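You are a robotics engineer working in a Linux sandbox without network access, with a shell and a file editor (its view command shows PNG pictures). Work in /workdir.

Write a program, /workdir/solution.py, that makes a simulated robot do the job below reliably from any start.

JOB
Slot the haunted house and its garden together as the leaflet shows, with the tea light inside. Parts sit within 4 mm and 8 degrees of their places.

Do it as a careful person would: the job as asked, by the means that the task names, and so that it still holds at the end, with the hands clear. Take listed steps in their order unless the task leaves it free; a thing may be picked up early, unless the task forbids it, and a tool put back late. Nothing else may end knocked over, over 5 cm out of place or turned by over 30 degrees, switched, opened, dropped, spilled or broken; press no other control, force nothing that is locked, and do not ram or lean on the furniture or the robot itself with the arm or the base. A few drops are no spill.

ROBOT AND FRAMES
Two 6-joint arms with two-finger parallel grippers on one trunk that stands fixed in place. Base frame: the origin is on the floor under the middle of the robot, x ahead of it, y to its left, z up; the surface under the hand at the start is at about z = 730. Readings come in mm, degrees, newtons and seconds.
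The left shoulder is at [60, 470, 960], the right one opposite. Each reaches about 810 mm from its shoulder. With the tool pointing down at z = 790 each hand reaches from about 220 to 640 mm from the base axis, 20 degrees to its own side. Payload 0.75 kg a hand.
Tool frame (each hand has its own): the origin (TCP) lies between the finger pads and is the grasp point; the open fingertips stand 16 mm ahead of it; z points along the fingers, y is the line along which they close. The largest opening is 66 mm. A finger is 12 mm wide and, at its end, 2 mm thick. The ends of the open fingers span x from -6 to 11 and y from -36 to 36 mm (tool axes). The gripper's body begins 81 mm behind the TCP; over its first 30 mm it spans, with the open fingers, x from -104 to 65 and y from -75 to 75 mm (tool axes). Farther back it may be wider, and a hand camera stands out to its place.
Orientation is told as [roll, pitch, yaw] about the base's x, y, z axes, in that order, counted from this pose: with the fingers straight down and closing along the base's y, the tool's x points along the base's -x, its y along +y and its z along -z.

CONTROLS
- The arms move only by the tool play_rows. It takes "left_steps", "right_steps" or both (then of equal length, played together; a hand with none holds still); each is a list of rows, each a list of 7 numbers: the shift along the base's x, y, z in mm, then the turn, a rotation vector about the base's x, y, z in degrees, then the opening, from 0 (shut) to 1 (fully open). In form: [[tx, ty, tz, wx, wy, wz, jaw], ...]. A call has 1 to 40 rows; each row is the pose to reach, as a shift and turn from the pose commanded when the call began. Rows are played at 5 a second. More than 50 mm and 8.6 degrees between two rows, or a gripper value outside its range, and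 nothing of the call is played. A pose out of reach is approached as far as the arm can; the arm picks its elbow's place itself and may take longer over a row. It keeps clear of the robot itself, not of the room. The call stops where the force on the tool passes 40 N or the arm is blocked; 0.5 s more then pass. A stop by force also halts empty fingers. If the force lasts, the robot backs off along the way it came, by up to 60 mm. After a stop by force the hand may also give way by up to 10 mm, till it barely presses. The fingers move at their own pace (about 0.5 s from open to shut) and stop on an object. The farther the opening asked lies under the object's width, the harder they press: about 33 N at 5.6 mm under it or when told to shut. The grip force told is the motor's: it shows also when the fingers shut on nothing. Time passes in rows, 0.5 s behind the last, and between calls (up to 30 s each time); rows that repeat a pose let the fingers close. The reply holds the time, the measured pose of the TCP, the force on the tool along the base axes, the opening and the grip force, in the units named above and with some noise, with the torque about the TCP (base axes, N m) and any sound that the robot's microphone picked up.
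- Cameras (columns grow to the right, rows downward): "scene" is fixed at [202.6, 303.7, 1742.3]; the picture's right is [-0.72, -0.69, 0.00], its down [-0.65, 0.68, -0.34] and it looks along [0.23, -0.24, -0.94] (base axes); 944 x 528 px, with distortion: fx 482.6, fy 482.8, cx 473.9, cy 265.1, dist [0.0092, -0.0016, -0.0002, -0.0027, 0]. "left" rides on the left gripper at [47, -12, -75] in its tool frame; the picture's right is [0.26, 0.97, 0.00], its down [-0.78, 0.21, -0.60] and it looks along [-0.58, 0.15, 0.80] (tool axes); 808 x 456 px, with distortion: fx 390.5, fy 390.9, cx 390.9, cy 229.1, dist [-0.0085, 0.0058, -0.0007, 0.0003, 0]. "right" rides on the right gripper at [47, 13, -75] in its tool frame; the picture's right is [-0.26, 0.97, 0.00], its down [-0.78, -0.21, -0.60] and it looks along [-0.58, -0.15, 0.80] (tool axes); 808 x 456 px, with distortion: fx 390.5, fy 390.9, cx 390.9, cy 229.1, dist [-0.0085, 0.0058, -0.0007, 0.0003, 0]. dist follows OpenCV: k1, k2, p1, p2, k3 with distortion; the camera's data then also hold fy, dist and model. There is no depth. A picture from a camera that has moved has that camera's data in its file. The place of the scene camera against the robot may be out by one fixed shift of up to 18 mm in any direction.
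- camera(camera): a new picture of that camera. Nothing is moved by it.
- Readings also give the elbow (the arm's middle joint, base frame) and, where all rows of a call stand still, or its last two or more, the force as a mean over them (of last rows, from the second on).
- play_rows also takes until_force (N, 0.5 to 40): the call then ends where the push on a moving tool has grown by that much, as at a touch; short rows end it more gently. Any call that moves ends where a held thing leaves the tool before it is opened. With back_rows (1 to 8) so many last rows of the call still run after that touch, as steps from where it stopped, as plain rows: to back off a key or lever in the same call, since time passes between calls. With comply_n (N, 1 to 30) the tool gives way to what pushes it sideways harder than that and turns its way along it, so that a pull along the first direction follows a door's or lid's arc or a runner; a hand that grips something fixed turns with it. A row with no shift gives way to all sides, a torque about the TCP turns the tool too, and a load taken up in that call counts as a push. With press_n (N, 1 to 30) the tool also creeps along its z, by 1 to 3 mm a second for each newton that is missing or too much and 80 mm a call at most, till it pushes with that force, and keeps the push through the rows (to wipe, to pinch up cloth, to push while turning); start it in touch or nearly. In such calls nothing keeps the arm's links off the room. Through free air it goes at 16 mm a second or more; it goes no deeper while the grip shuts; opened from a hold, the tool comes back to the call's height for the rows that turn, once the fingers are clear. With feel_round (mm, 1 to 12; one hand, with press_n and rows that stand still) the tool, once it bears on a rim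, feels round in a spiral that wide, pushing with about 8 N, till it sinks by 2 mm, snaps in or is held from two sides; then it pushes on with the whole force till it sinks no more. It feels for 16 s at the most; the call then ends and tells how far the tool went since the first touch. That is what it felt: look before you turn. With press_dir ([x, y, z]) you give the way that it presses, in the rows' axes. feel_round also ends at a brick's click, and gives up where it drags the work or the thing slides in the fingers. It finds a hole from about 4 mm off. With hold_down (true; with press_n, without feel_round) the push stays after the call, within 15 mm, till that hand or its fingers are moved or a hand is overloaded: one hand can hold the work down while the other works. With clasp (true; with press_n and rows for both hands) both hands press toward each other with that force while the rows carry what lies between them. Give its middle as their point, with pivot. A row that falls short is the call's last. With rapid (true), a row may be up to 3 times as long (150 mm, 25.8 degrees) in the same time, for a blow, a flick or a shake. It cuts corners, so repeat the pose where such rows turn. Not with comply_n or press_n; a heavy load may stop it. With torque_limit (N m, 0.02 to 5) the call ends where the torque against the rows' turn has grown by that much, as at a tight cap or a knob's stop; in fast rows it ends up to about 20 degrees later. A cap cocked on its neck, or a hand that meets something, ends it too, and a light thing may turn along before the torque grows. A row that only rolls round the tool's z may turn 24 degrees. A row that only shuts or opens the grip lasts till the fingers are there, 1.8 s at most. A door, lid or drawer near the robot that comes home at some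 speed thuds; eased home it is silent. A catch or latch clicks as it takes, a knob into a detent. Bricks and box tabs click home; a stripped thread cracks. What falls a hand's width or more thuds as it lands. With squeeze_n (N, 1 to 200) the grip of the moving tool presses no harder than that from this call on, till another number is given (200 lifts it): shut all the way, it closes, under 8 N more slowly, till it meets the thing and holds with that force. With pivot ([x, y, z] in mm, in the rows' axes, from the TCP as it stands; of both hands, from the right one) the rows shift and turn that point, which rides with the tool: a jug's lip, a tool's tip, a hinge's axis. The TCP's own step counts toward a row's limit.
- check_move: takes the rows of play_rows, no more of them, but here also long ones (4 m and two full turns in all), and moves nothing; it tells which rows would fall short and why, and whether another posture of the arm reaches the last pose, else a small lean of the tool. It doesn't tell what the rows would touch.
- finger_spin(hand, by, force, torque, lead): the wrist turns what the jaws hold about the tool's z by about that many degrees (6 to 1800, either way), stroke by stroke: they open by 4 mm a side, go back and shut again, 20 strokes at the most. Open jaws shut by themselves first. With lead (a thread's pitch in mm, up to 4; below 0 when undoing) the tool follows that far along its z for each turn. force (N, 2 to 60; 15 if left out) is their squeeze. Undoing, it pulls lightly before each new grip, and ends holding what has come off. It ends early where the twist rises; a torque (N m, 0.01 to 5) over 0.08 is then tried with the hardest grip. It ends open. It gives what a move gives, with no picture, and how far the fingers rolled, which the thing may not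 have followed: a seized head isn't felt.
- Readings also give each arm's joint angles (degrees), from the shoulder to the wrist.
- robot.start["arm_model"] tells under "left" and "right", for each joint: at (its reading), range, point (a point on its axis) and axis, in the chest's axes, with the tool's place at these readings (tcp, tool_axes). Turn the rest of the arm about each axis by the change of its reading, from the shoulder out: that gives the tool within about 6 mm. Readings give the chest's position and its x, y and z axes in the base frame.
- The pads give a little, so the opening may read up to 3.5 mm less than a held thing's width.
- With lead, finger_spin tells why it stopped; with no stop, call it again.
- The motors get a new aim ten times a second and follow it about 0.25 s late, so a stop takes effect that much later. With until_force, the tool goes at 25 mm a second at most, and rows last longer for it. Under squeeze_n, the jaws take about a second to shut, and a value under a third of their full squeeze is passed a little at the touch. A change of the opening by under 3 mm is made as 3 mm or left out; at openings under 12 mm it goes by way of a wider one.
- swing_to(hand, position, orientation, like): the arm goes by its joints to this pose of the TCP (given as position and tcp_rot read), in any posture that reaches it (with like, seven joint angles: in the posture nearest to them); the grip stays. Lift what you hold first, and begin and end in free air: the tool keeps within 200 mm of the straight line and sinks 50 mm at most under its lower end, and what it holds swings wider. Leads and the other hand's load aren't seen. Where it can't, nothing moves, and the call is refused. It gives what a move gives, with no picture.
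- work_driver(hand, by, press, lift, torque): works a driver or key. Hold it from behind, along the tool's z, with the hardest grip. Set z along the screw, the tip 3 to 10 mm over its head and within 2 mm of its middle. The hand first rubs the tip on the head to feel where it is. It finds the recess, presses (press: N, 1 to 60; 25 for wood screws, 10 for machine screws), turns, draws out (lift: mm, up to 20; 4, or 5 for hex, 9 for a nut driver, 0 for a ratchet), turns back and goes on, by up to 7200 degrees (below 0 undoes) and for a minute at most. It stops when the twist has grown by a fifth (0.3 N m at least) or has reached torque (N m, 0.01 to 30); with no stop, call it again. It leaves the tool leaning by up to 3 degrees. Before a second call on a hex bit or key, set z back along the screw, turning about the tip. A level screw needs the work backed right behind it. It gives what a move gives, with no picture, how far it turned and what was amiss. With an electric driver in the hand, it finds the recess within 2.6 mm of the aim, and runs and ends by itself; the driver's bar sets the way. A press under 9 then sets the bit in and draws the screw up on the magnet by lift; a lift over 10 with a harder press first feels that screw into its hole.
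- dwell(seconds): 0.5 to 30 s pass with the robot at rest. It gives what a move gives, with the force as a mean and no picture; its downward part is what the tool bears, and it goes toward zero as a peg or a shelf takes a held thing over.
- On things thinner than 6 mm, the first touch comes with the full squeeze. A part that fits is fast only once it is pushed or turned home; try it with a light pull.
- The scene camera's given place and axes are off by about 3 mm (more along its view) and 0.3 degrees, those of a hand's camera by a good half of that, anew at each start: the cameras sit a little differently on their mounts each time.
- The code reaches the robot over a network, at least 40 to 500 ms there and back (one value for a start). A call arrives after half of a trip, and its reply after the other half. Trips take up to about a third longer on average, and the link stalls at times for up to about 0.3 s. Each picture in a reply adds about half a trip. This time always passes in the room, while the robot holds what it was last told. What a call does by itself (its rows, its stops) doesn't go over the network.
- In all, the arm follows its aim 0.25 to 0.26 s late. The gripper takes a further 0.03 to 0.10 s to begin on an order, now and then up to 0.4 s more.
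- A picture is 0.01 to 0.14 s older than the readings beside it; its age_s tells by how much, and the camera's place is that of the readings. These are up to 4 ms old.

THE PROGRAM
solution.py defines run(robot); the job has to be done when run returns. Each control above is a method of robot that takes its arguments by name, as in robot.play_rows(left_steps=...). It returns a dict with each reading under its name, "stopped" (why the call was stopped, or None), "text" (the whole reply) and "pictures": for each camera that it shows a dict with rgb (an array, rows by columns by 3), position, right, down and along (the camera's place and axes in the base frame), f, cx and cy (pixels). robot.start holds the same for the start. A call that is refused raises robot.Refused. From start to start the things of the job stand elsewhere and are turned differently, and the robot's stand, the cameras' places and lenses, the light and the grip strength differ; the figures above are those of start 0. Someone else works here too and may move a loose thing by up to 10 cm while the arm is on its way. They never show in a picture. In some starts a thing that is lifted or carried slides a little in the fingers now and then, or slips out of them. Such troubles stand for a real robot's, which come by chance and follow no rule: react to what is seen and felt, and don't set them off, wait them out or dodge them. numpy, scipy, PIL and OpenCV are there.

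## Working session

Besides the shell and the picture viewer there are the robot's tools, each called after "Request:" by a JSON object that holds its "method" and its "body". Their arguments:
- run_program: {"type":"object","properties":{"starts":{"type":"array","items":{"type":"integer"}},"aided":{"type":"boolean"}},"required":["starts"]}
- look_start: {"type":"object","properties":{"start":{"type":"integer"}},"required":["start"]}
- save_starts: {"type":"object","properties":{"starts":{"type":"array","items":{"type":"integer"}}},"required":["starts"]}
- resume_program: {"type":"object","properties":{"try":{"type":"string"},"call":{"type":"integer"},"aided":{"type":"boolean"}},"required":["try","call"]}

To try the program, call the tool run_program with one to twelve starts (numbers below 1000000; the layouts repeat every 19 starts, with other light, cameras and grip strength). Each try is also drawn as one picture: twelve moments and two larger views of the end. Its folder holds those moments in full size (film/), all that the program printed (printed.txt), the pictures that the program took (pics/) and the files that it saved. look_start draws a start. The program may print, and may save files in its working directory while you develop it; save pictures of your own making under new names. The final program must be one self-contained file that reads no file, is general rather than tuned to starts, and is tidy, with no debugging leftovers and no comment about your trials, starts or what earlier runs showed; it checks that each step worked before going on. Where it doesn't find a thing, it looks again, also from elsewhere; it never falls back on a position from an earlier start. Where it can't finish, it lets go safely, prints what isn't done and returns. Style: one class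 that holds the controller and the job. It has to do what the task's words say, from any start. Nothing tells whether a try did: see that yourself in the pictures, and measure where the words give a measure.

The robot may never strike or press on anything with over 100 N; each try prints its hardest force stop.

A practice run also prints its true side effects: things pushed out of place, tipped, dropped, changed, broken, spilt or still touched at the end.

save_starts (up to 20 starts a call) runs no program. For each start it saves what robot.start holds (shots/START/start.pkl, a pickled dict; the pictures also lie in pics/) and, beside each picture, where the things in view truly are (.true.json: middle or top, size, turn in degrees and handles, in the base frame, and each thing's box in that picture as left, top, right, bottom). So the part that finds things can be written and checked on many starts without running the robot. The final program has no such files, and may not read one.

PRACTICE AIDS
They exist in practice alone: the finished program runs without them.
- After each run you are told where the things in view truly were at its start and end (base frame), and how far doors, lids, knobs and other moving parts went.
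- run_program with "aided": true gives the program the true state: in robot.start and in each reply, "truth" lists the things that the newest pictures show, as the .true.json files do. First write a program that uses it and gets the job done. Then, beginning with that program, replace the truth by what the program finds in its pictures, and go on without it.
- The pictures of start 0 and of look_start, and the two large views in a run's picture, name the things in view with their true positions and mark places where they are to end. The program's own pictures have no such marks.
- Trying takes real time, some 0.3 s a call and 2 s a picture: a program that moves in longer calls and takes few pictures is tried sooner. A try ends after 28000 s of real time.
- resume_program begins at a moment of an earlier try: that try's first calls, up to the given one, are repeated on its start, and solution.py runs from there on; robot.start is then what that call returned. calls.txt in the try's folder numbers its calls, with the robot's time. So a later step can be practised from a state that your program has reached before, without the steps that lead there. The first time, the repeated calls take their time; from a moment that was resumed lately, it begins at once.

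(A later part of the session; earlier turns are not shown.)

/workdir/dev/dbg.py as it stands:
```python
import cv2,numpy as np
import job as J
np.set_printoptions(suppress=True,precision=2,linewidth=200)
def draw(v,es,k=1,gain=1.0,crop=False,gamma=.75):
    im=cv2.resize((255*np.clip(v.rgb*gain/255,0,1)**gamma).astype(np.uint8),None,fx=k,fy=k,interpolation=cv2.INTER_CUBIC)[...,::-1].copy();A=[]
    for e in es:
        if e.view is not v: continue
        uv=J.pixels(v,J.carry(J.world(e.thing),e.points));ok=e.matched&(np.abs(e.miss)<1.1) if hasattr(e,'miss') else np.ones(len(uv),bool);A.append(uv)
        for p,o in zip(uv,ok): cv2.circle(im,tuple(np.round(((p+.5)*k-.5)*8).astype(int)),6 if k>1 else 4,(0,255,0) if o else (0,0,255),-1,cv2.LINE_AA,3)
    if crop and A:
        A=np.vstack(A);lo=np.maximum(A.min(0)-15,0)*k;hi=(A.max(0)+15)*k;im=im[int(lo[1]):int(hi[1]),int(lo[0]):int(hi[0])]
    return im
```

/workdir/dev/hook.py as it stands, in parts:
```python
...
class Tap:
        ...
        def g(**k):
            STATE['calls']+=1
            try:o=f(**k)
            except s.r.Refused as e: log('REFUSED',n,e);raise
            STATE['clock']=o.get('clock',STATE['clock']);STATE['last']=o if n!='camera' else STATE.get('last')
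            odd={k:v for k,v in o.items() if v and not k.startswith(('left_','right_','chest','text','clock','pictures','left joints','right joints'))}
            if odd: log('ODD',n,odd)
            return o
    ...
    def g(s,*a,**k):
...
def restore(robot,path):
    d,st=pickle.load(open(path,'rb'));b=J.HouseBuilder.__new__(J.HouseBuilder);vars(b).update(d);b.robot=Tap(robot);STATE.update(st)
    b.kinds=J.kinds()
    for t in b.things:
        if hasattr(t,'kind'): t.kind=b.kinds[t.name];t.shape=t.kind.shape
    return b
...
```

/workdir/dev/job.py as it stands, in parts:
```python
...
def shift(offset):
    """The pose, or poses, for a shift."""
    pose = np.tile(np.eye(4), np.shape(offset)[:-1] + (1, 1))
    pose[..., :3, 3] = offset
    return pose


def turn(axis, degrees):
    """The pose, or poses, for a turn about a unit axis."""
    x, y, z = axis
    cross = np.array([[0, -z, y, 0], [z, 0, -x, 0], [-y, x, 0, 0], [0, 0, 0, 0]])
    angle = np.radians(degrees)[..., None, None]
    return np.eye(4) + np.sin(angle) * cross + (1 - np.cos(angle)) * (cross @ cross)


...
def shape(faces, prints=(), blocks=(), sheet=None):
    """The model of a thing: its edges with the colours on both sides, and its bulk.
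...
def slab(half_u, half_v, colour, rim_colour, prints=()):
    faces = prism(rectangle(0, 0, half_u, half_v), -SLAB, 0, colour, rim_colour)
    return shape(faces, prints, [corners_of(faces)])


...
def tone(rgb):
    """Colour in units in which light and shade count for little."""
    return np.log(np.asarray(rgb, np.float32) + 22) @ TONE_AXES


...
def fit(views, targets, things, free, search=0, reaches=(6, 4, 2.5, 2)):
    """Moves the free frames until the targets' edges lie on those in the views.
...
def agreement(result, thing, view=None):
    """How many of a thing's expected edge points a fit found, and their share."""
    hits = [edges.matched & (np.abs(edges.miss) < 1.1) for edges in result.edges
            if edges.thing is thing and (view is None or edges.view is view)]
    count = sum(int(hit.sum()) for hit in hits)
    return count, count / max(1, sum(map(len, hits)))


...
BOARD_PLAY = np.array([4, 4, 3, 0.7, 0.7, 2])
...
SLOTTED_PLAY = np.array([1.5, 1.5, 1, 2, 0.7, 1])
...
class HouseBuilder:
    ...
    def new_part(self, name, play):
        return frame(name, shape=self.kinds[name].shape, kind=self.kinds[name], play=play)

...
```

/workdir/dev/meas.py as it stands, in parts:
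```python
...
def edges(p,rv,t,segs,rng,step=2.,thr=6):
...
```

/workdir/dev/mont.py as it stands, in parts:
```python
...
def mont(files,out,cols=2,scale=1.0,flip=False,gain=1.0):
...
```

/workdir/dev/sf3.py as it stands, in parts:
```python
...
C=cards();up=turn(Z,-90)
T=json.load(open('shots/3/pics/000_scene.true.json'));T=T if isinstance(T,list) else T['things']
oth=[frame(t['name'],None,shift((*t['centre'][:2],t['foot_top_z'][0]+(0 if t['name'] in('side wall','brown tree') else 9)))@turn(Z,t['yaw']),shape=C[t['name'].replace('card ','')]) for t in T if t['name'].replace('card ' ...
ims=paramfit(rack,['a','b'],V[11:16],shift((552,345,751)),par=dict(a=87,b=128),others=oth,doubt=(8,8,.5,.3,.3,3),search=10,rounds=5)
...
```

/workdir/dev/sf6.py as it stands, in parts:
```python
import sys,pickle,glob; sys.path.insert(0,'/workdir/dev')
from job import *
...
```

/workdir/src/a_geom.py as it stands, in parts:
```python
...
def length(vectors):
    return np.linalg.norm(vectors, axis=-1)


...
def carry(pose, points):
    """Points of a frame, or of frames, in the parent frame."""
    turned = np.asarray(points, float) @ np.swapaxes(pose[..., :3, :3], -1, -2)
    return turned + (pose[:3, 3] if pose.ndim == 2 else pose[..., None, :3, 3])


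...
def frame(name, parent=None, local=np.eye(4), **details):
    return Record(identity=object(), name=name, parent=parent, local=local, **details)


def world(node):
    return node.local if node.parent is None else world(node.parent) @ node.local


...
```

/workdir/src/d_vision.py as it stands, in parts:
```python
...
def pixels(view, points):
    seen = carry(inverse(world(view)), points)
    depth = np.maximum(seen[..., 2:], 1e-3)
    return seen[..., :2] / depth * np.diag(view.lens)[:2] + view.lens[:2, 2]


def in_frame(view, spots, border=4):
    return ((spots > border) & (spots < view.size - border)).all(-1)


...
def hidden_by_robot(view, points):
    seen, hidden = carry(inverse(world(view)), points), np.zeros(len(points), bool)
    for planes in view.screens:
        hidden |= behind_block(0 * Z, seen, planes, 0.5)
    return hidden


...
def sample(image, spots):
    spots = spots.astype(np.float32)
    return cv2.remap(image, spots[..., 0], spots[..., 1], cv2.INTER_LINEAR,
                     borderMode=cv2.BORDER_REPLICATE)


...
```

```bash
cd /workdir/runs/015_start3 && grep -v ' f [lr] ' trace.txt | cut -c1-190 | head -120; grep ' f [lr] ' trace.txt | head -20 | cut -c1-170
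```

```text
     3 c2  > find_base
     6 c4   R base [1] 0.96 [479.4  46.3 751.5  -1.3   0.9 -88.5]
     6 c4  > calibrate
    24 c6   R base [2] 0.96 [480.9  45.9 751.   -1.2   0.5 -88.3]
    24 c6   M1 ok [2] | base 999/0.96 [ 0.  0.  0. -0. -0.  0.]
    29 c8   R base [3] 0.96 [488.3  45.8 751.6  -0.8   0.5 -89.1]
    29 c8   M2 ok [3] | base 1053/0.96 [-0. -0.  0. -0. -0. -0.]
    33 c10   R base [4] 0.98 [489.9  46.5 752.5  -0.1  -0.3 -89.9]
    33 c10   M3 ok [4] | base 1026/0.97 [ 0. -0.  0. -0. -0.  0.]
    37 c12   R base [5] 0.96 [488.8  47.2 749.9  -0.   -0.2 -90. ]
    37 c12   M4 ok [5] | base 948/0.96 [ 0. -0. -0. -0.  0. -0.]
    46 c15   R base [6] 0.97 [487.5  47.5 751.8  -0.2  -0.1 -90. ]
    46 c15   M5 ok [6] | base 1044/0.97 [-0. -0.  0. -0.  0. -0.]
    46 c15   > park right
    54 c18   R base [7] 0.96 [488.6  47.  752.7  -0.2  -0.  -90.1]
    54 c18   M6 ok [7] | base 1033/0.96 [ 0.  0.  0. -0.  0. -0.]
    58 c20   R base [8] 0.95 [487.9  46.5 752.1  -0.2   0.1 -90.2]
    58 c20   M7 ok [8] | base 926/0.95 [ 0.  0. -0.  0.  0. -0.]
    58 c20   > park left
    72 c24   R base [9] 0.93 [486.8  37.4 751.2  -1.    1.6 -92.9]
    72 c24   M8 ok [9] | base 1100/0.93 [ 0. -0.  0.  0. -0. -0.]
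    79 c26   R base [10] 0.96 [486.1  50.5 752.8   0.7   0.4 -90.4]
    79 c26   M9 ok [10] | base 963/0.96 [-0. -0.  0. -0. -0.  0.]
    89 c29   R base [11] 0.97 [484.4  43.6 748.2  -0.7   0.1 -90. ]
    89 c29   M10 ok [11] | base 1106/0.97 [-0.  0.  0. -0. -0.  0.]
    94 c31   R base [12] 0.96 [488.5  46.5 750.8  -0.    0.1 -89.9]
    94 c31   M11 ok [12] | base 929/0.96 [-0.  0. -0. -0. -0. -0.]
    98 c33   R base [13] 0.96 [487.7  45.1 749.8  -0.1   0.2 -90.1]
    98 c33   M12 ok [13] | base 1006/0.96 [ 0.  0. -0. -0.  0. -0.]
   106 c36   R base [14] 0.96 [488.6  45.  751.1   0.2   0.1 -90. ]
   106 c36   M13 ok [14] | base 1015/0.96 [ 0. -0.  0. -0.  0.  0.]
   112 c38   R base [15] 0.96 [488.   46.8 751.5   0.2   0.2 -89.8]
   112 c38   M14 ok [15] | base 1145/0.96 [-0. -0. -0. -0. -0.  0.]
   112 c38   > park right
   119 c40  [ 0.15  0.65  0.58 -0.73 -0.44 -1.43  0.   -0.01 -0.29 -0.47  0.42 -0.    1.23  0.97  0.52 -0.22 -0.08 -0.07] [0.85 0.85 0.84] [[-0.04  0.16 -0.3   0.1   0.09 -0.12]
 [-0.05  0.12  0.36  0.07  0.2   0.06]]
   119 c40  [ 0.05  0.61  0.26 -0.65 -0.93 -3.    0.   -0.03 -0.07 -0.46 -0.16  0.    1.06  0.09  0.85 -0.    0.01 -0.01] [0.98 1.04 1.08] [[ 0.02 -0.04  0.07  0.01  0.02  0.01]
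 [-0.04  0.03  0.06 -0.04 -0.02  0.01]]
   119 c40  > survey
   122 c42   R leaflet [16] 1.00 [663.9   6.3 737.5  -0.    0.    0.2]
   122 c42   R rack [16] 0.55 [642.5 307.1 750.2  -0.    0.  -89.9]
   122 c42   R rack [16] 0.55 [642.5 307.1 750.2  -0.    0.  -89.9]
   122 c42   R tower [16] 0.27 [626.2 338.8 756.6  99.2  43.4 -98.3]
   132 c44   R rack [17] 0.89 [ 555.6 -256.8  748.3   -0.     0.     0.1]
   132 c44   > read_rack rack
   142 c48    M15 ok [18, 19] | rack 184/0.79 217/0.93 [ 0.3  0.9 -0.6 -0.2 -0.   0. ]
   142 c48    R bat [18, 19] 0.49 [ 553.5 -291.   747.6    0.1    0.1   90.1]
   142 c48    R black tree [18, 19] 0.90 [ 620.  -190.2  746.7   -0.1   -0.2   90.5]
   142 c48    R brown tree [18, 19] 0.86 [ 620.7 -306.   737.     0.2    0.4   89.4]
   142 c48    R gravestone [18, 19] 0.52 [ 493.3 -170.8  747.6   -0.2    0.    90.2]
   142 c48    R pumpkin [18, 19] 0.77 [ 493.6 -316.3  747.6    0.6    0.3   90.4]
   142 c48    R ghost [18, 19] 0.86 [ 553.4 -190.5  747.     0.5    0.4   90.1]
   142 c48    R bat [18, 19] 0.49 [ 553.5 -291.   747.6    0.1    0.1   90.1]
   142 c48    R gravestone [18, 19] 0.52 [ 493.3 -170.8  747.6   -0.2    0.    90.2]
   152 c50   R roof [20] 0.68 [357.3 314.7 738.3  -0.3   0.3 -77. ]
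   152 c50   R tea light [20] 0.73 [319.5  27.3 737.1   0.1  -0.   -0.5]
   159 c52   R cap [21] 0.78 [ 350.8 -342.2  745.1    0.4    0.6   32. ]
   166 c54   R rack [22] 0.73 [533.5 347.9 752.8   0.1  -0.1   0.1]
   166 c54   > read_rack rack
   177 c58    M16 BAD [23, 24] | rack 68/0.26 116/0.44 [-0.  0.  0.  0. -0.  0.]
   177 c58    R door wall [23, 24] 0.78 [619.5 280.3 749.1  -0.4  -0.2  90.4]
   177 c58    R window wall [23, 24] 0.86 [619.9 407.7 748.5  -0.4  -0.1  90. ]
   177 c58    R side wall [23, 24] 0.77 [553.8 281.1 741.1  -0.9  -1.6  90.5]
   177 c58    R fence [23, 24] 0.86 [493.1 280.5 751.2  -0.3  -0.5  90.1]
   177 c58    R side wall [23, 24] 0.68 [551.9 406.2 742.7  -1.1  -0.8  89.8]
   177 c58    R fence [23, 24] 0.75 [492.5 407.5 752.1  -0.7  -0.5  90.2]
   209 c72   > read_rack rack
   221 c77    M17 ok [32, 33] | rack 221/0.98 231/0.99 [-0.4 -0.   0.5 -0.2  0.2 -0. ]
   221 c77    R bat [32, 33] 0.49 [ 553.6 -291.3  747.2   -0.1    0.1   90.1]
   221 c77    R gravestone [32, 33] 0.51 [ 494.4 -240.8  747.2   -1.    -1.    90.3]
   221 c77   > read_rack rack
   228 c81    M18 ok [34, 35] | rack 118/0.48 117/0.48 [-3.  -0.9 -0.6 -1.1 -1.  -0.9]
   279 c105   > read_rack rack
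   289 c110    M19 ok [48, 49] | rack 232/0.99 209/0.98 [-0.3 -2.1  1.8  0.3  0.4  0.1]
   289 c110    R bat [48, 49] 0.49 [ 552.1 -291.4  750.6   -0.2   -0.1   90.3]
   289 c110    R gravestone [48, 49] 0.48 [ 490.3 -242.   750.3    2.6    2.5   89.9]
   289 c110   > read_rack rack
   297 c114    M20 ok [50, 51] | rack 156/0.63 114/0.50 [2.5 0.2 0.1 0.8 0.8 0.6]
   324 c128   R tower [58] 0.73 [ 363.1 -447.   727.5   -0.1    0.2  -35.8]
   342 c138   > read_rack rack
   351 c143    M21 ok [64, 65] | rack 204/0.83 227/0.99 [-0.2 -2.5 -0.4 -0.2 -0.2 -0.1]
   351 c143    R bat [64, 65] 0.37 [ 551.8 -292.9  750.9   -0.6   -0.7   90.3]
   351 c143    R gravestone [64, 65] 0.50 [ 492.6 -174.9  749.9   -0.6   -0.6   89.6]
   351 c143   > read_rack rack
   363 c148    M22 ok [66, 67] | rack 156/0.60 124/0.54 [-0.4 -1.  -2.5 -0.8 -0.8 -0.7]
   363 c148  T base [488.1  44.3 750.2   0.    0.  -89.9]
   363 c148  T leaflet [663.9   6.3 737.5  -0.    0.    0.2]
   363 c148  T rack [ 555.  -260.6  749.6   -0.3    0.5    0.1]
   363 c148  T black tree [ 619.1 -194.8  747.9    0.2    0.3   90.5]
   363 c148  T ghost [ 552.5 -195.1  748.7    0.7    0.9   90.1]
   363 c148  T brown tree [ 619.7 -310.6  738.5    0.4    0.9   89.3]
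   363 c148  T pumpkin [ 492.8 -320.9  750.1    0.8    0.8   90.4]
   363 c148  T roof [357.3 314.7 738.3  -0.3   0.3 -77. ]
   363 c148  T tea light [319.5  27.3 737.1   0.1  -0.   -0.5]
   363 c148  T cap [ 350.8 -342.2  745.1    0.4    0.6   32. ]
   363 c148  T rack [532.6 346.1 749.9  -1.   -1.   -0.8]
   363 c148  T window wall [620.  404.3 745.9  -2.   -0.   89. ]
   363 c148  T fence [491.1 279.3 748.8  -1.9  -0.4  89.2]
   363 c148  T door wall [617.4 277.  748.9  -2.   -0.1  89.4]
   363 c148  T side wall [551.9 278.7 739.8  -2.5  -1.5  89.5]
   363 c148  T fence [492.6 406.3 747.3  -2.3  -0.4  89.2]
   363 c148  T side wall [552.1 403.8 739.   -2.8  -0.7  88.9]
   363 c148  T tower [ 363.1 -447.   727.5   -0.1    0.2  -35.8]
     6 c3   f l 10 miss [ 1.5 -2.3  1.2] [ 0.04  0.28 -0.71  0.06 -0.08 -0.  ] q [45 40 52 17 84 33] F [-5.3, 5.1, -0.4] w 66.1
    24 c5   f l 7 miss [1.7 0.9 0.4] [-0.13  0.02 -0.12 -0.19  0.01  0.15] q [50 40 51  0 88 38] F [-3.6, 4.7, -1.1] w 66.1
    29 c7   f l 18 miss [ 0.1 -0.8 -1.1] [ 0.05  0.18  0.04  0.43 -0.2  -0.3 ] q [ 32  14 107  49  36  67] F [4.5, -2.8, -1.3] w 66.1
    33 c9   f l 14 miss [ 0.3  0.7 -0.2] [-0.02  0.09 -0.22 -0.18  0.43  0.19] q [ 51  28  76   1  49 142] F [-2.5, 4.2, -1.1] w 66.1
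    37 c11   f l 12 miss [0.  0.3 0.7] [ 0.04  0.18 -0.56 -0.31  0.49  0.15] q [ 30  48  39  26  71 158] F [-7.5, 3.8, -0.7] w 66.1
    46 c14   f l 35 miss [-0.1 -0.4  1. ] [ 0.03 -0.07 -0.08  0.    0.07 -0.05] q [ 44  23  83   1  67 -18] F [2.5, -2.8, -1.3] w 66.1
    49 c16    f r 11 miss [-0.2  0.6 -0.5] [ 0.03 -0.09  0.19  0.14 -0.27 -0.08] q [ 26 -11 106   0  85  26] F [3.0, 2.2, 1.4] w 66.1
    54 c17   f l 21 miss [ 0.3 -0.  -0.6] [-0.15  0.13 -0.32  0.44  0.11 -0.26] q [ 66  43  53 -42  85 -91] F [-3.1, 6.2, -1.5] w 66.1
    58 c19   f l 15 miss [-0.1  0.1 -0.9] [-0.04  0.07  0.01  0.22 -0.06 -0.15] q [  58   22   94  -39   35 -146] F [2.0, -5.3, -0.3] w 66.1
    68 c22    f l 40 miss [ 0.3 -0.1 -0.5] [-0.02 -0.08  0.18  0.01 -0.33 -0.33] q [ 26 -11 106   0  85  25] F [3.4, -1.5, 0.3] w 66.1
    72 c23   f r 14 miss [2.9 0.8 2.7] [-0.13 -0.02 -0.41 -0.14 -0.15  0.25] q [47 24 82  6 61 -6] F [-1.8, -2.5, 0.7] w 66.1
    79 c25   f r 25 miss [-1.2  0.1 -0.6] [ 0.11  0.37 -0.66  0.04  0.72 -0.08] q [  58   53   35  -30   77 -102] F [6.1, 9.8, 0.4] w 66.1
    89 c28   f r 41 miss [-1.2  0.4 -4.6] [ 0.1   0.05  0.74  0.03 -0.39 -0.3 ] q [29 48 46 48 80 67] F [1.0, 1.4, 1.8] w 66.1
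    94 c30   f r 16 miss [-1.2 -0.  -0.6] [ 0.1   0.03 -0.05  0.09  0.29  0.08] q [ 61  30  74 -16  44 134] F [-0.5, 0.4, 0.7] w 66.1
    98 c32   f r 12 miss [-0.4 -0.2 -0.6] [ 0.04 -0.17  0.44 -0.1  -0.25  0.  ] q [ 51  48  38   2  70 162] F [-4.8, -4.8, -1.1] w 66.1
   106 c35   f r 30 miss [-1.1 -1.2  1.3] [ 0.09 -0.31  0.33 -0.12  0.18  0.15] q [ 63  45  46 -14  83  17] F [0.8, 3.2, -1.4] w 66.1
   112 c37   f r 21 miss [0.3 0.3 0.2] [-0.03  0.1  -0.26  0.11  0.14 -0.15] q [ 68  34  75 -49  65 -43] F [-0.5, -0.2, 1.7] w 66.1
   119 c40    f r 25 miss [-1.   0.2  0.3] [ 0.01 -0.15  0.1   0.15  0.06  0.2 ] q [ 26 -11 106   0  85  26] F [2.8, 2.0, 0.0] w 66.1
   122 c41   f l 14 miss [-1.6  0.1 -0.4] [ 0.23 -0.1  -0.04 -0.79  0.27  0.59] q [24 32 74 38 63 54] F [-4.3, 2.2, -0.1] w 66.1
   132 c43   f r 13 miss [ 1.1 -0.3  1.7] [-0.08 -0.08 -0.15  0.08 -0.04 -0.08] q [18 31 73 43 72 36] F [-4.6, -1.1, -0.6] w 66.1
```

```bash
cd /workdir && cat > dev/off.py <<'E'
import sys,pickle,glob,os; sys.path.insert(0,'/workdir/dev')
import hook,job as J,numpy as np,cv2
from job import *
from dbg import draw;from mont import mont
hook.LOG=sys.stdout
class NoRobot: start=None;Refused=Exception
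def load(run,tag): return hook.restore(NoRobot,sorted(glob.glob(f'/workdir/runs/{run}/snap/{tag}_c*.pkl'))[0])
def view(run,n):
    d,T=pickle.load(open(f'/workdir/runs/{run}/view%03d.pkl'%n,'rb'));v=Record(**d);v.rgb=v.rgb.astype(np.float32);v.tones=tone(v.rgb);v.T=T;return v
E
cat > dev/ov.py <<'E'
import sys;sys.path.insert(0,'/workdir/dev')
import cv2;from mont import mont
run,cols,scale=sys.argv[1],int(sys.argv[2]),float(sys.argv[3]);ims=[]
for n in sys.argv[4:]:
    im=cv2.imread(f'/workdir/runs/{run}/ov/%03d.jpg'%int(n))
    for k in range(0,im.shape[1],808):
        p=im[:,k:k+808].copy();cv2.putText(p,n,(5,30),0,1,(0,255,255),2);ims.append(p)
mont(ims,'/workdir/pics/g.png',cols,scale)
E
cat > /tmp/a.py <<'E'
import sys; sys.path.insert(0,'/workdir/dev')
from off import *
R='015_start3';b=load(R,'survey');ims=[]
V=[view(R,n) for n in (23,24)];rk=[t for t in b.things if t.name=='rack'][1];rk.local=shift((557,344,750))
r=fit(V,[rk],b.things,[(rk,BOARD_PLAY)]);ims+=[draw(v,r.edges,1) for v in V]
V=[view(R,n) for n in (18,19)]
P=[b.new_part(n,SLOTTED_PLAY) for n in('bat','gravestone')];P[0].local=shift((553.5,-291,747.6))@turn(Z,90);P[1].local=shift((493.3,-170.8,747.6))@turn(Z,90)
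for p in P:
    r=fit(V,[p],P,[(p,p.play)]);print(agreement(r,p));ims+=[draw(v,r.edges,4,crop=True) for v in V]
ims+=[draw(view(R,n),[],1) for n in (21,25,26,27)]
mont(ims,'pics/g.png',4,.6)
E
python3 /tmp/a.py
```

```text
(85, 0.38990825688073394)
(67, 0.4962962962962963)
```

View /workdir/pics/g.png

```text
read_image /workdir/pics/g.png failed: ret.returncode=1, ret.stderr=b'convert: the picture is 7756x3282 pixels; each side may be at most 4096\n'
```

```bash
cd /workdir && cat > dev/mont.py <<'E'
import cv2,numpy as np
def mont(ims,path,cols=3,scale=1.,cell=None):
    """Tiles are shrunk to the cell (default: the first picture's size times scale)."""
    w,h=cell or (int(ims[0].shape[1]*scale),int(ims[0].shape[0]*scale))
    out=np.zeros((h*((len(ims)+cols-1)//cols),w*cols,3),np.uint8)
    for i,im in enumerate(ims):
        k=min(w/im.shape[1],h/im.shape[0]);im=cv2.resize(im,(int(im.shape[1]*k),int(im.shape[0]*k)),interpolation=cv2.INTER_AREA if k<1 else cv2.INTER_CUBIC)
        out[i//cols*h:][:im.shape[0],i%cols*w:][:,:im.shape[1]]=im
    cv2.imwrite(path,out)
E
python3 /tmp/a.py
```

```text
(85, 0.38990825688073394)
(67, 0.4962962962962963)
```

View /workdir/pics/g.png

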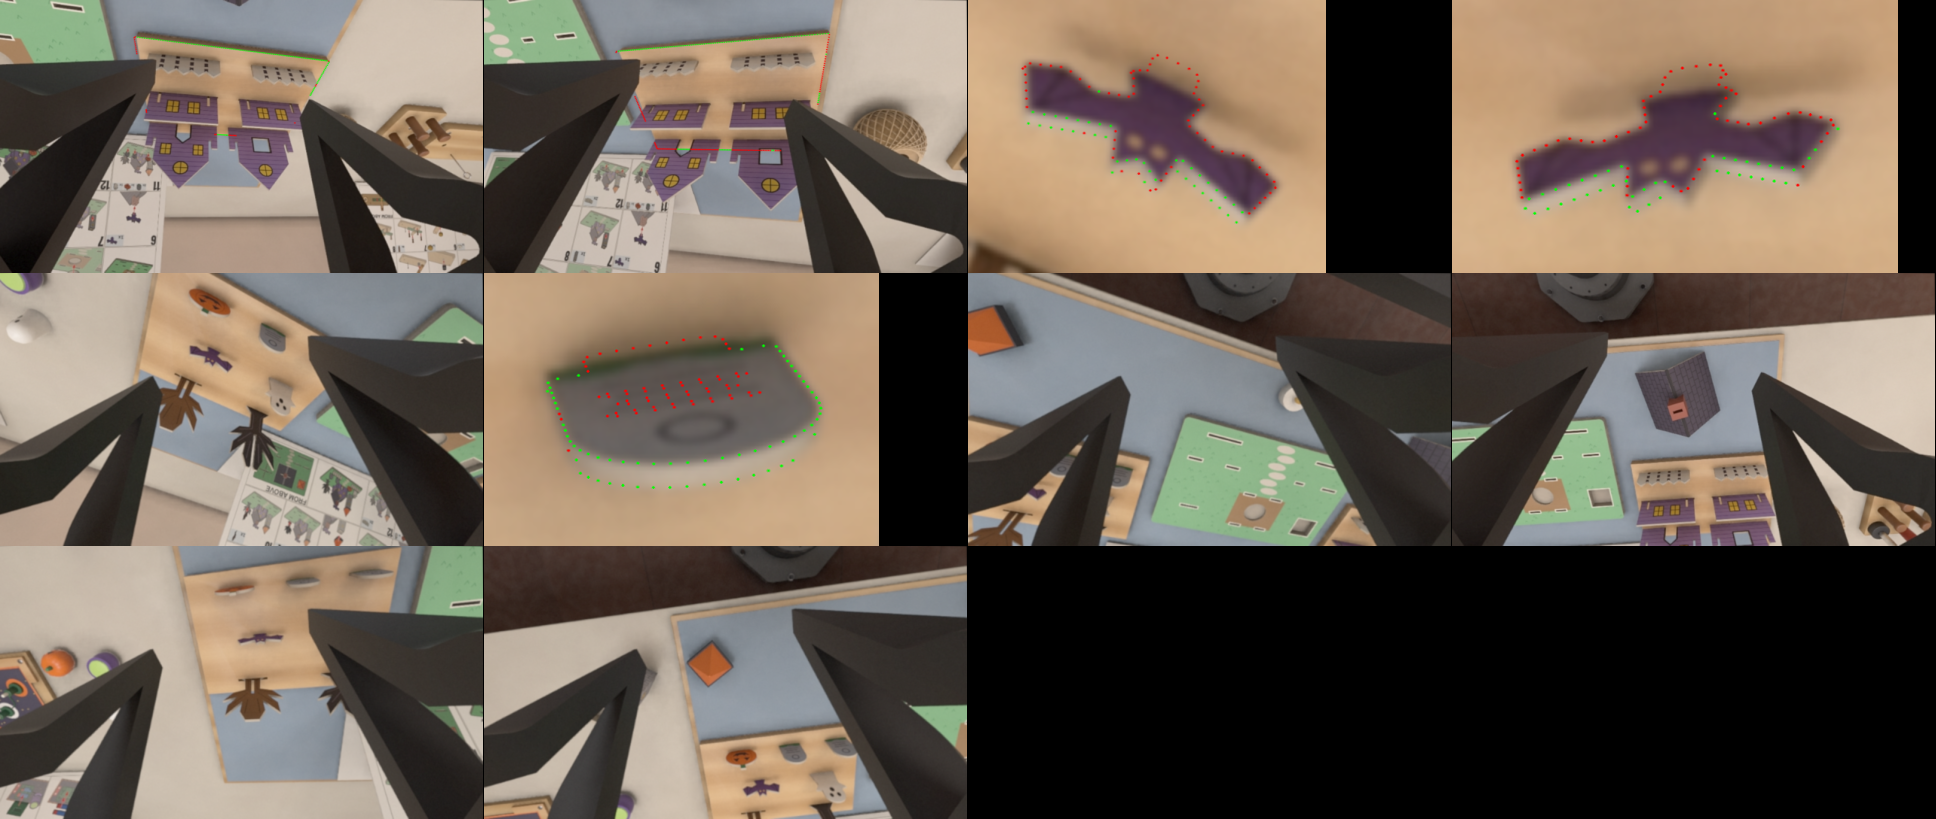

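```bash
cd /workdir && cat > /tmp/a.py <<'E'
import sys; sys.path.insert(0,'/workdir/dev')
from off import *
import json,collections
R='015_start3';b=load(R,'survey')
T=json.load(open('shots/3/pics/000_scene.true.json'));T=T if isinstance(T,list) else T['things']
things=[]
for t in T:
    n=t['name'].replace('card ','')
    if n in b.kinds:
        p=b.new_part(n,np.array([3,3,3,1,1,1.]));p.local=shift((t['centre'][0]+3,t['centre'][1],t['foot_top_z'][0]-2-p.shape.cloud[:,2].min()))@turn(Z,t['yaw']);things.append(p)
things+=[t for t in b.things if t.name in('tower','cap','base','leaflet')]
for y in (344,-257): things.append(frame('rack',None,shift((556,y,749)),shape=slab(82.5,120.5,WOOD,(191,148,104)),play=BOARD_PLAY))
S=collections.defaultdict(list);names={v:k for k,v in vars(J).items() if k.isupper() and isinstance(v,tuple) and len(v)==3 and all(isinstance(x,int) for x in v)}
for n in list(range(16,36))+[48,49,58,64,65]:
    v=view(R,n)
    for t in things:
        keep=t.local;r=fit([v],[t],things,[(t,t.play)],6)
        if r.edges and agreement(r,t)[1]>.3:
            e=r.edges[0];idx=[np.flatnonzero((t.shape.points==p).all(1))[0] for p in e.points];sp=pixels(v,carry(world(t),e.points))
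            for side in(0,1):
                c=sample(v.rgb,(sp+e.across*(2*side-1)*2.5)[None])[0]
                for k,i in enumerate(idx):
                    if not np.isnan(e.tones[k,side,0]):
                        rise=t.shape.normals[i,side]@world(t)[2,:3];S[t.name,names.get(tuple(t.shape.colours[i,side].astype(int)),'?'),round(rise*2)/2].append(c[k]/np.interp(rise,(-1,0,1),(.42,.6,1)))
        t.local=keep
for k,c in sorted(S.items()):
    if len(c)>60: print(k,len(c),np.median(c,0).round().astype(int),getattr(J,k[1],None),np.percentile(np.array(c)[:,1],[15,85]).round())
def prof(v,a,b,n=161):
    P=np.linspace(a,b,n);u=pixels(v,P);ok=in_frame(v,u)&~hidden_by_robot(v,P);t=sample(v.tones,u[None])[0];d=length(t[2:]-t[:-2])*ok[1:-1]*ok[2:]*ok[:-2]
    k=d.argmax();return P[k+1][:2].round(1).tolist() if d[k]>.25 else None
for a,c in [((440,343),(490,343)),((625,343),(670,343)),((480,205),(480,240)),((480,450),(480,500))]: print([prof(view(R,i),(*a,749),(*c,749)) for i in (23,24,34,35,50,51)])
E
python3 /tmp/a.py
```

```text
('base', '?', 1.0) 81 [85 74 63] None [ 61. 102.]
('base', 'EARTH', 1.0) 252 [146 111  79] (152, 112, 78) [105. 146.]
('base', 'GREEN', 1.0) 2680 [121 161 114] (118, 162, 113) [148. 169.]
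('base', 'RIM', 1.0) 1833 [159 169 137] (225, 210, 188) [112. 189.]
('base', 'SLOT', 1.0) 720 [54 46 37] (45, 38, 30) [35. 78.]
('base', 'STONE', 1.0) 381 [199 185 164] (203, 184, 164) [179. 193.]
('bat', 'BOARD', 0.5) 105 [173 149 126] (178, 168, 150) [120. 160.]
('bat', 'BOARD', 1.0) 325 [168 146 128] (178, 168, 150) [125. 164.]
('bat', 'VIOLET', 0.0) 709 [96 58 81] (85, 55, 108) [50. 85.]
('black tree', 'BLACK', 0.0) 1930 [56 45 39] (42, 36, 36) [40. 53.]
('black tree', 'BOARD', 0.5) 207 [147 139 115] (178, 168, 150) [ 93. 167.]
('black tree', 'BOARD', 1.0) 350 [119 111  97] (178, 168, 150) [ 75. 150.]
('brown tree', 'BOARD', 0.5) 163 [140 127 110] (178, 168, 150) [ 90. 164.]
('brown tree', 'BOARD', 1.0) 318 [139 124 111] (178, 168, 150) [ 81. 154.]
('brown tree', 'BROWN', 0.0) 1760 [113  70  41] (112, 72, 42) [60. 79.]
('cap', 'ORANGE', 0.5) 113 [194  86  44] (215, 100, 42) [ 79. 107.]
('cap', 'SLATE', 1.0) 102 [92 54 44] (62, 54, 66) [51. 68.]
('door wall', 'BOARD', 0.5) 145 [174 151 136] (178, 168, 150) [134. 166.]
('door wall', 'BOARD', 1.0) 68 [151 138 123] (178, 168, 150) [ 82. 151.]
('door wall', 'INK', 0.0) 310 [115  88  79] (50, 46, 48) [ 49. 136.]
('door wall', 'PURPLE', 0.0) 767 [137  98 135] (135, 98, 160) [ 82. 110.]
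('door wall', 'YELLOW', 0.0) 349 [217 161  58] (225, 180, 55) [127. 186.]
('fence', 'BOARD', 0.5) 253 [183 160 137] (178, 168, 150) [147. 168.]
('fence', 'INK', 0.0) 593 [78 56 45] (50, 46, 48) [ 40. 105.]
('fence', 'WHITE', 0.0) 932 [188 157 132] (215, 205, 190) [122. 192.]
('ghost', 'BOARD', 1.0) 123 [174 153 129] (178, 168, 150) [138. 164.]
('ghost', 'INK', 0.0) 270 [56 43 33] (50, 46, 48) [38. 63.]
('ghost', 'WHITE', 0.0) 630 [240 207 176] (215, 205, 190) [173. 224.]
('gravestone', 'BOARD', 0.5) 131 [177 152 130] (178, 168, 150) [143. 164.]
('gravestone', 'BOARD', 1.0) 378 [177 156 134] (178, 168, 150) [145. 166.]
('gravestone', 'GREY', 0.0) 1687 [126 113 105] (140, 135, 135) [ 97. 129.]
('gravestone', 'INK', 0.0) 893 [116 104  98] (50, 46, 48) [ 95. 115.]
('leaflet', 'WHITE', 0.5) 875 [209 194 179] (215, 205, 190) [146. 209.]
('pumpkin', 'BOARD', 0.5) 77 [181 149 123] (178, 168, 150) [133. 164.]
('pumpkin', 'BOARD', 1.0) 296 [178 154 132] (178, 168, 150) [134. 167.]
('pumpkin', 'INK', 0.0) 506 [148  67  31] (50, 46, 48) [44. 82.]
('pumpkin', 'ORANGE', 0.0) 1006 [192  86  36] (215, 100, 42) [72. 98.]
('rack', '?', 0.0) 2890 [138 105  77] None [ 93. 117.]
('rack', 'WOOD', 1.0) 3538 [184 143 104] (190, 148, 104) [128. 158.]
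('roof', 'BRICK', 0.0) 81 [122  55  42] (145, 72, 58) [43. 86.]
('roof', 'BRICK', 1.0) 88 [134  74  62] (145, 72, 58) [65. 83.]
('roof', 'SLATE', 0.5) 488 [59 51 57] (62, 54, 66) [42. 58.]
('side wall', 'BOARD', 1.0) 702 [171 149 133] (178, 168, 150) [130. 167.]
('side wall', 'PURPLE', 0.0) 839 [135  94 123] (135, 98, 160) [ 72. 110.]
('side wall', 'YELLOW', 0.0) 474 [216 153  48] (225, 180, 55) [122. 174.]
('tea light', 'WHITE', 1.0) 66 [219 201 186] (215, 205, 190) [189. 205.]
('tower', 'ASH', 0.0) 196 [152 138 130] (120, 114, 114) [112. 152.]
('tower', 'WHITE', 1.0) 77 [176 157 136] (215, 205, 190) [150. 161.]
('tower', 'YELLOW', 0.0) 66 [209 161  69] (225, 180, 55) [127. 191.]
('window wall', 'INK', 0.0) 421 [109  82  95] (50, 46, 48) [ 50. 170.]
('window wall', 'PURPLE', 0.0) 686 [135  94 129] (135, 98, 160) [ 82. 109.]
('window wall', 'YELLOW', 0.0) 99 [207 156  55] (225, 180, 55) [134. 190.]
[[474.4, 343.0], [470.0, 343.0], [469.7, 343.0], [473.1, 343.0], [472.8, 343.0], [472.8, 343.0]]
[[639.1, 343.0], [638.5, 343.0], [639.3, 343.0], [637.4, 343.0], [639.6, 343.0], [639.3, 343.0]]
[[480.0, 224.5], None, None, [480.0, 225.1], None, [480.0, 224.9]]
[[480.0, 466.2], [480.0, 472.2], [480.0, 467.5], [480.0, 471.9], [480.0, 468.8], None]
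```

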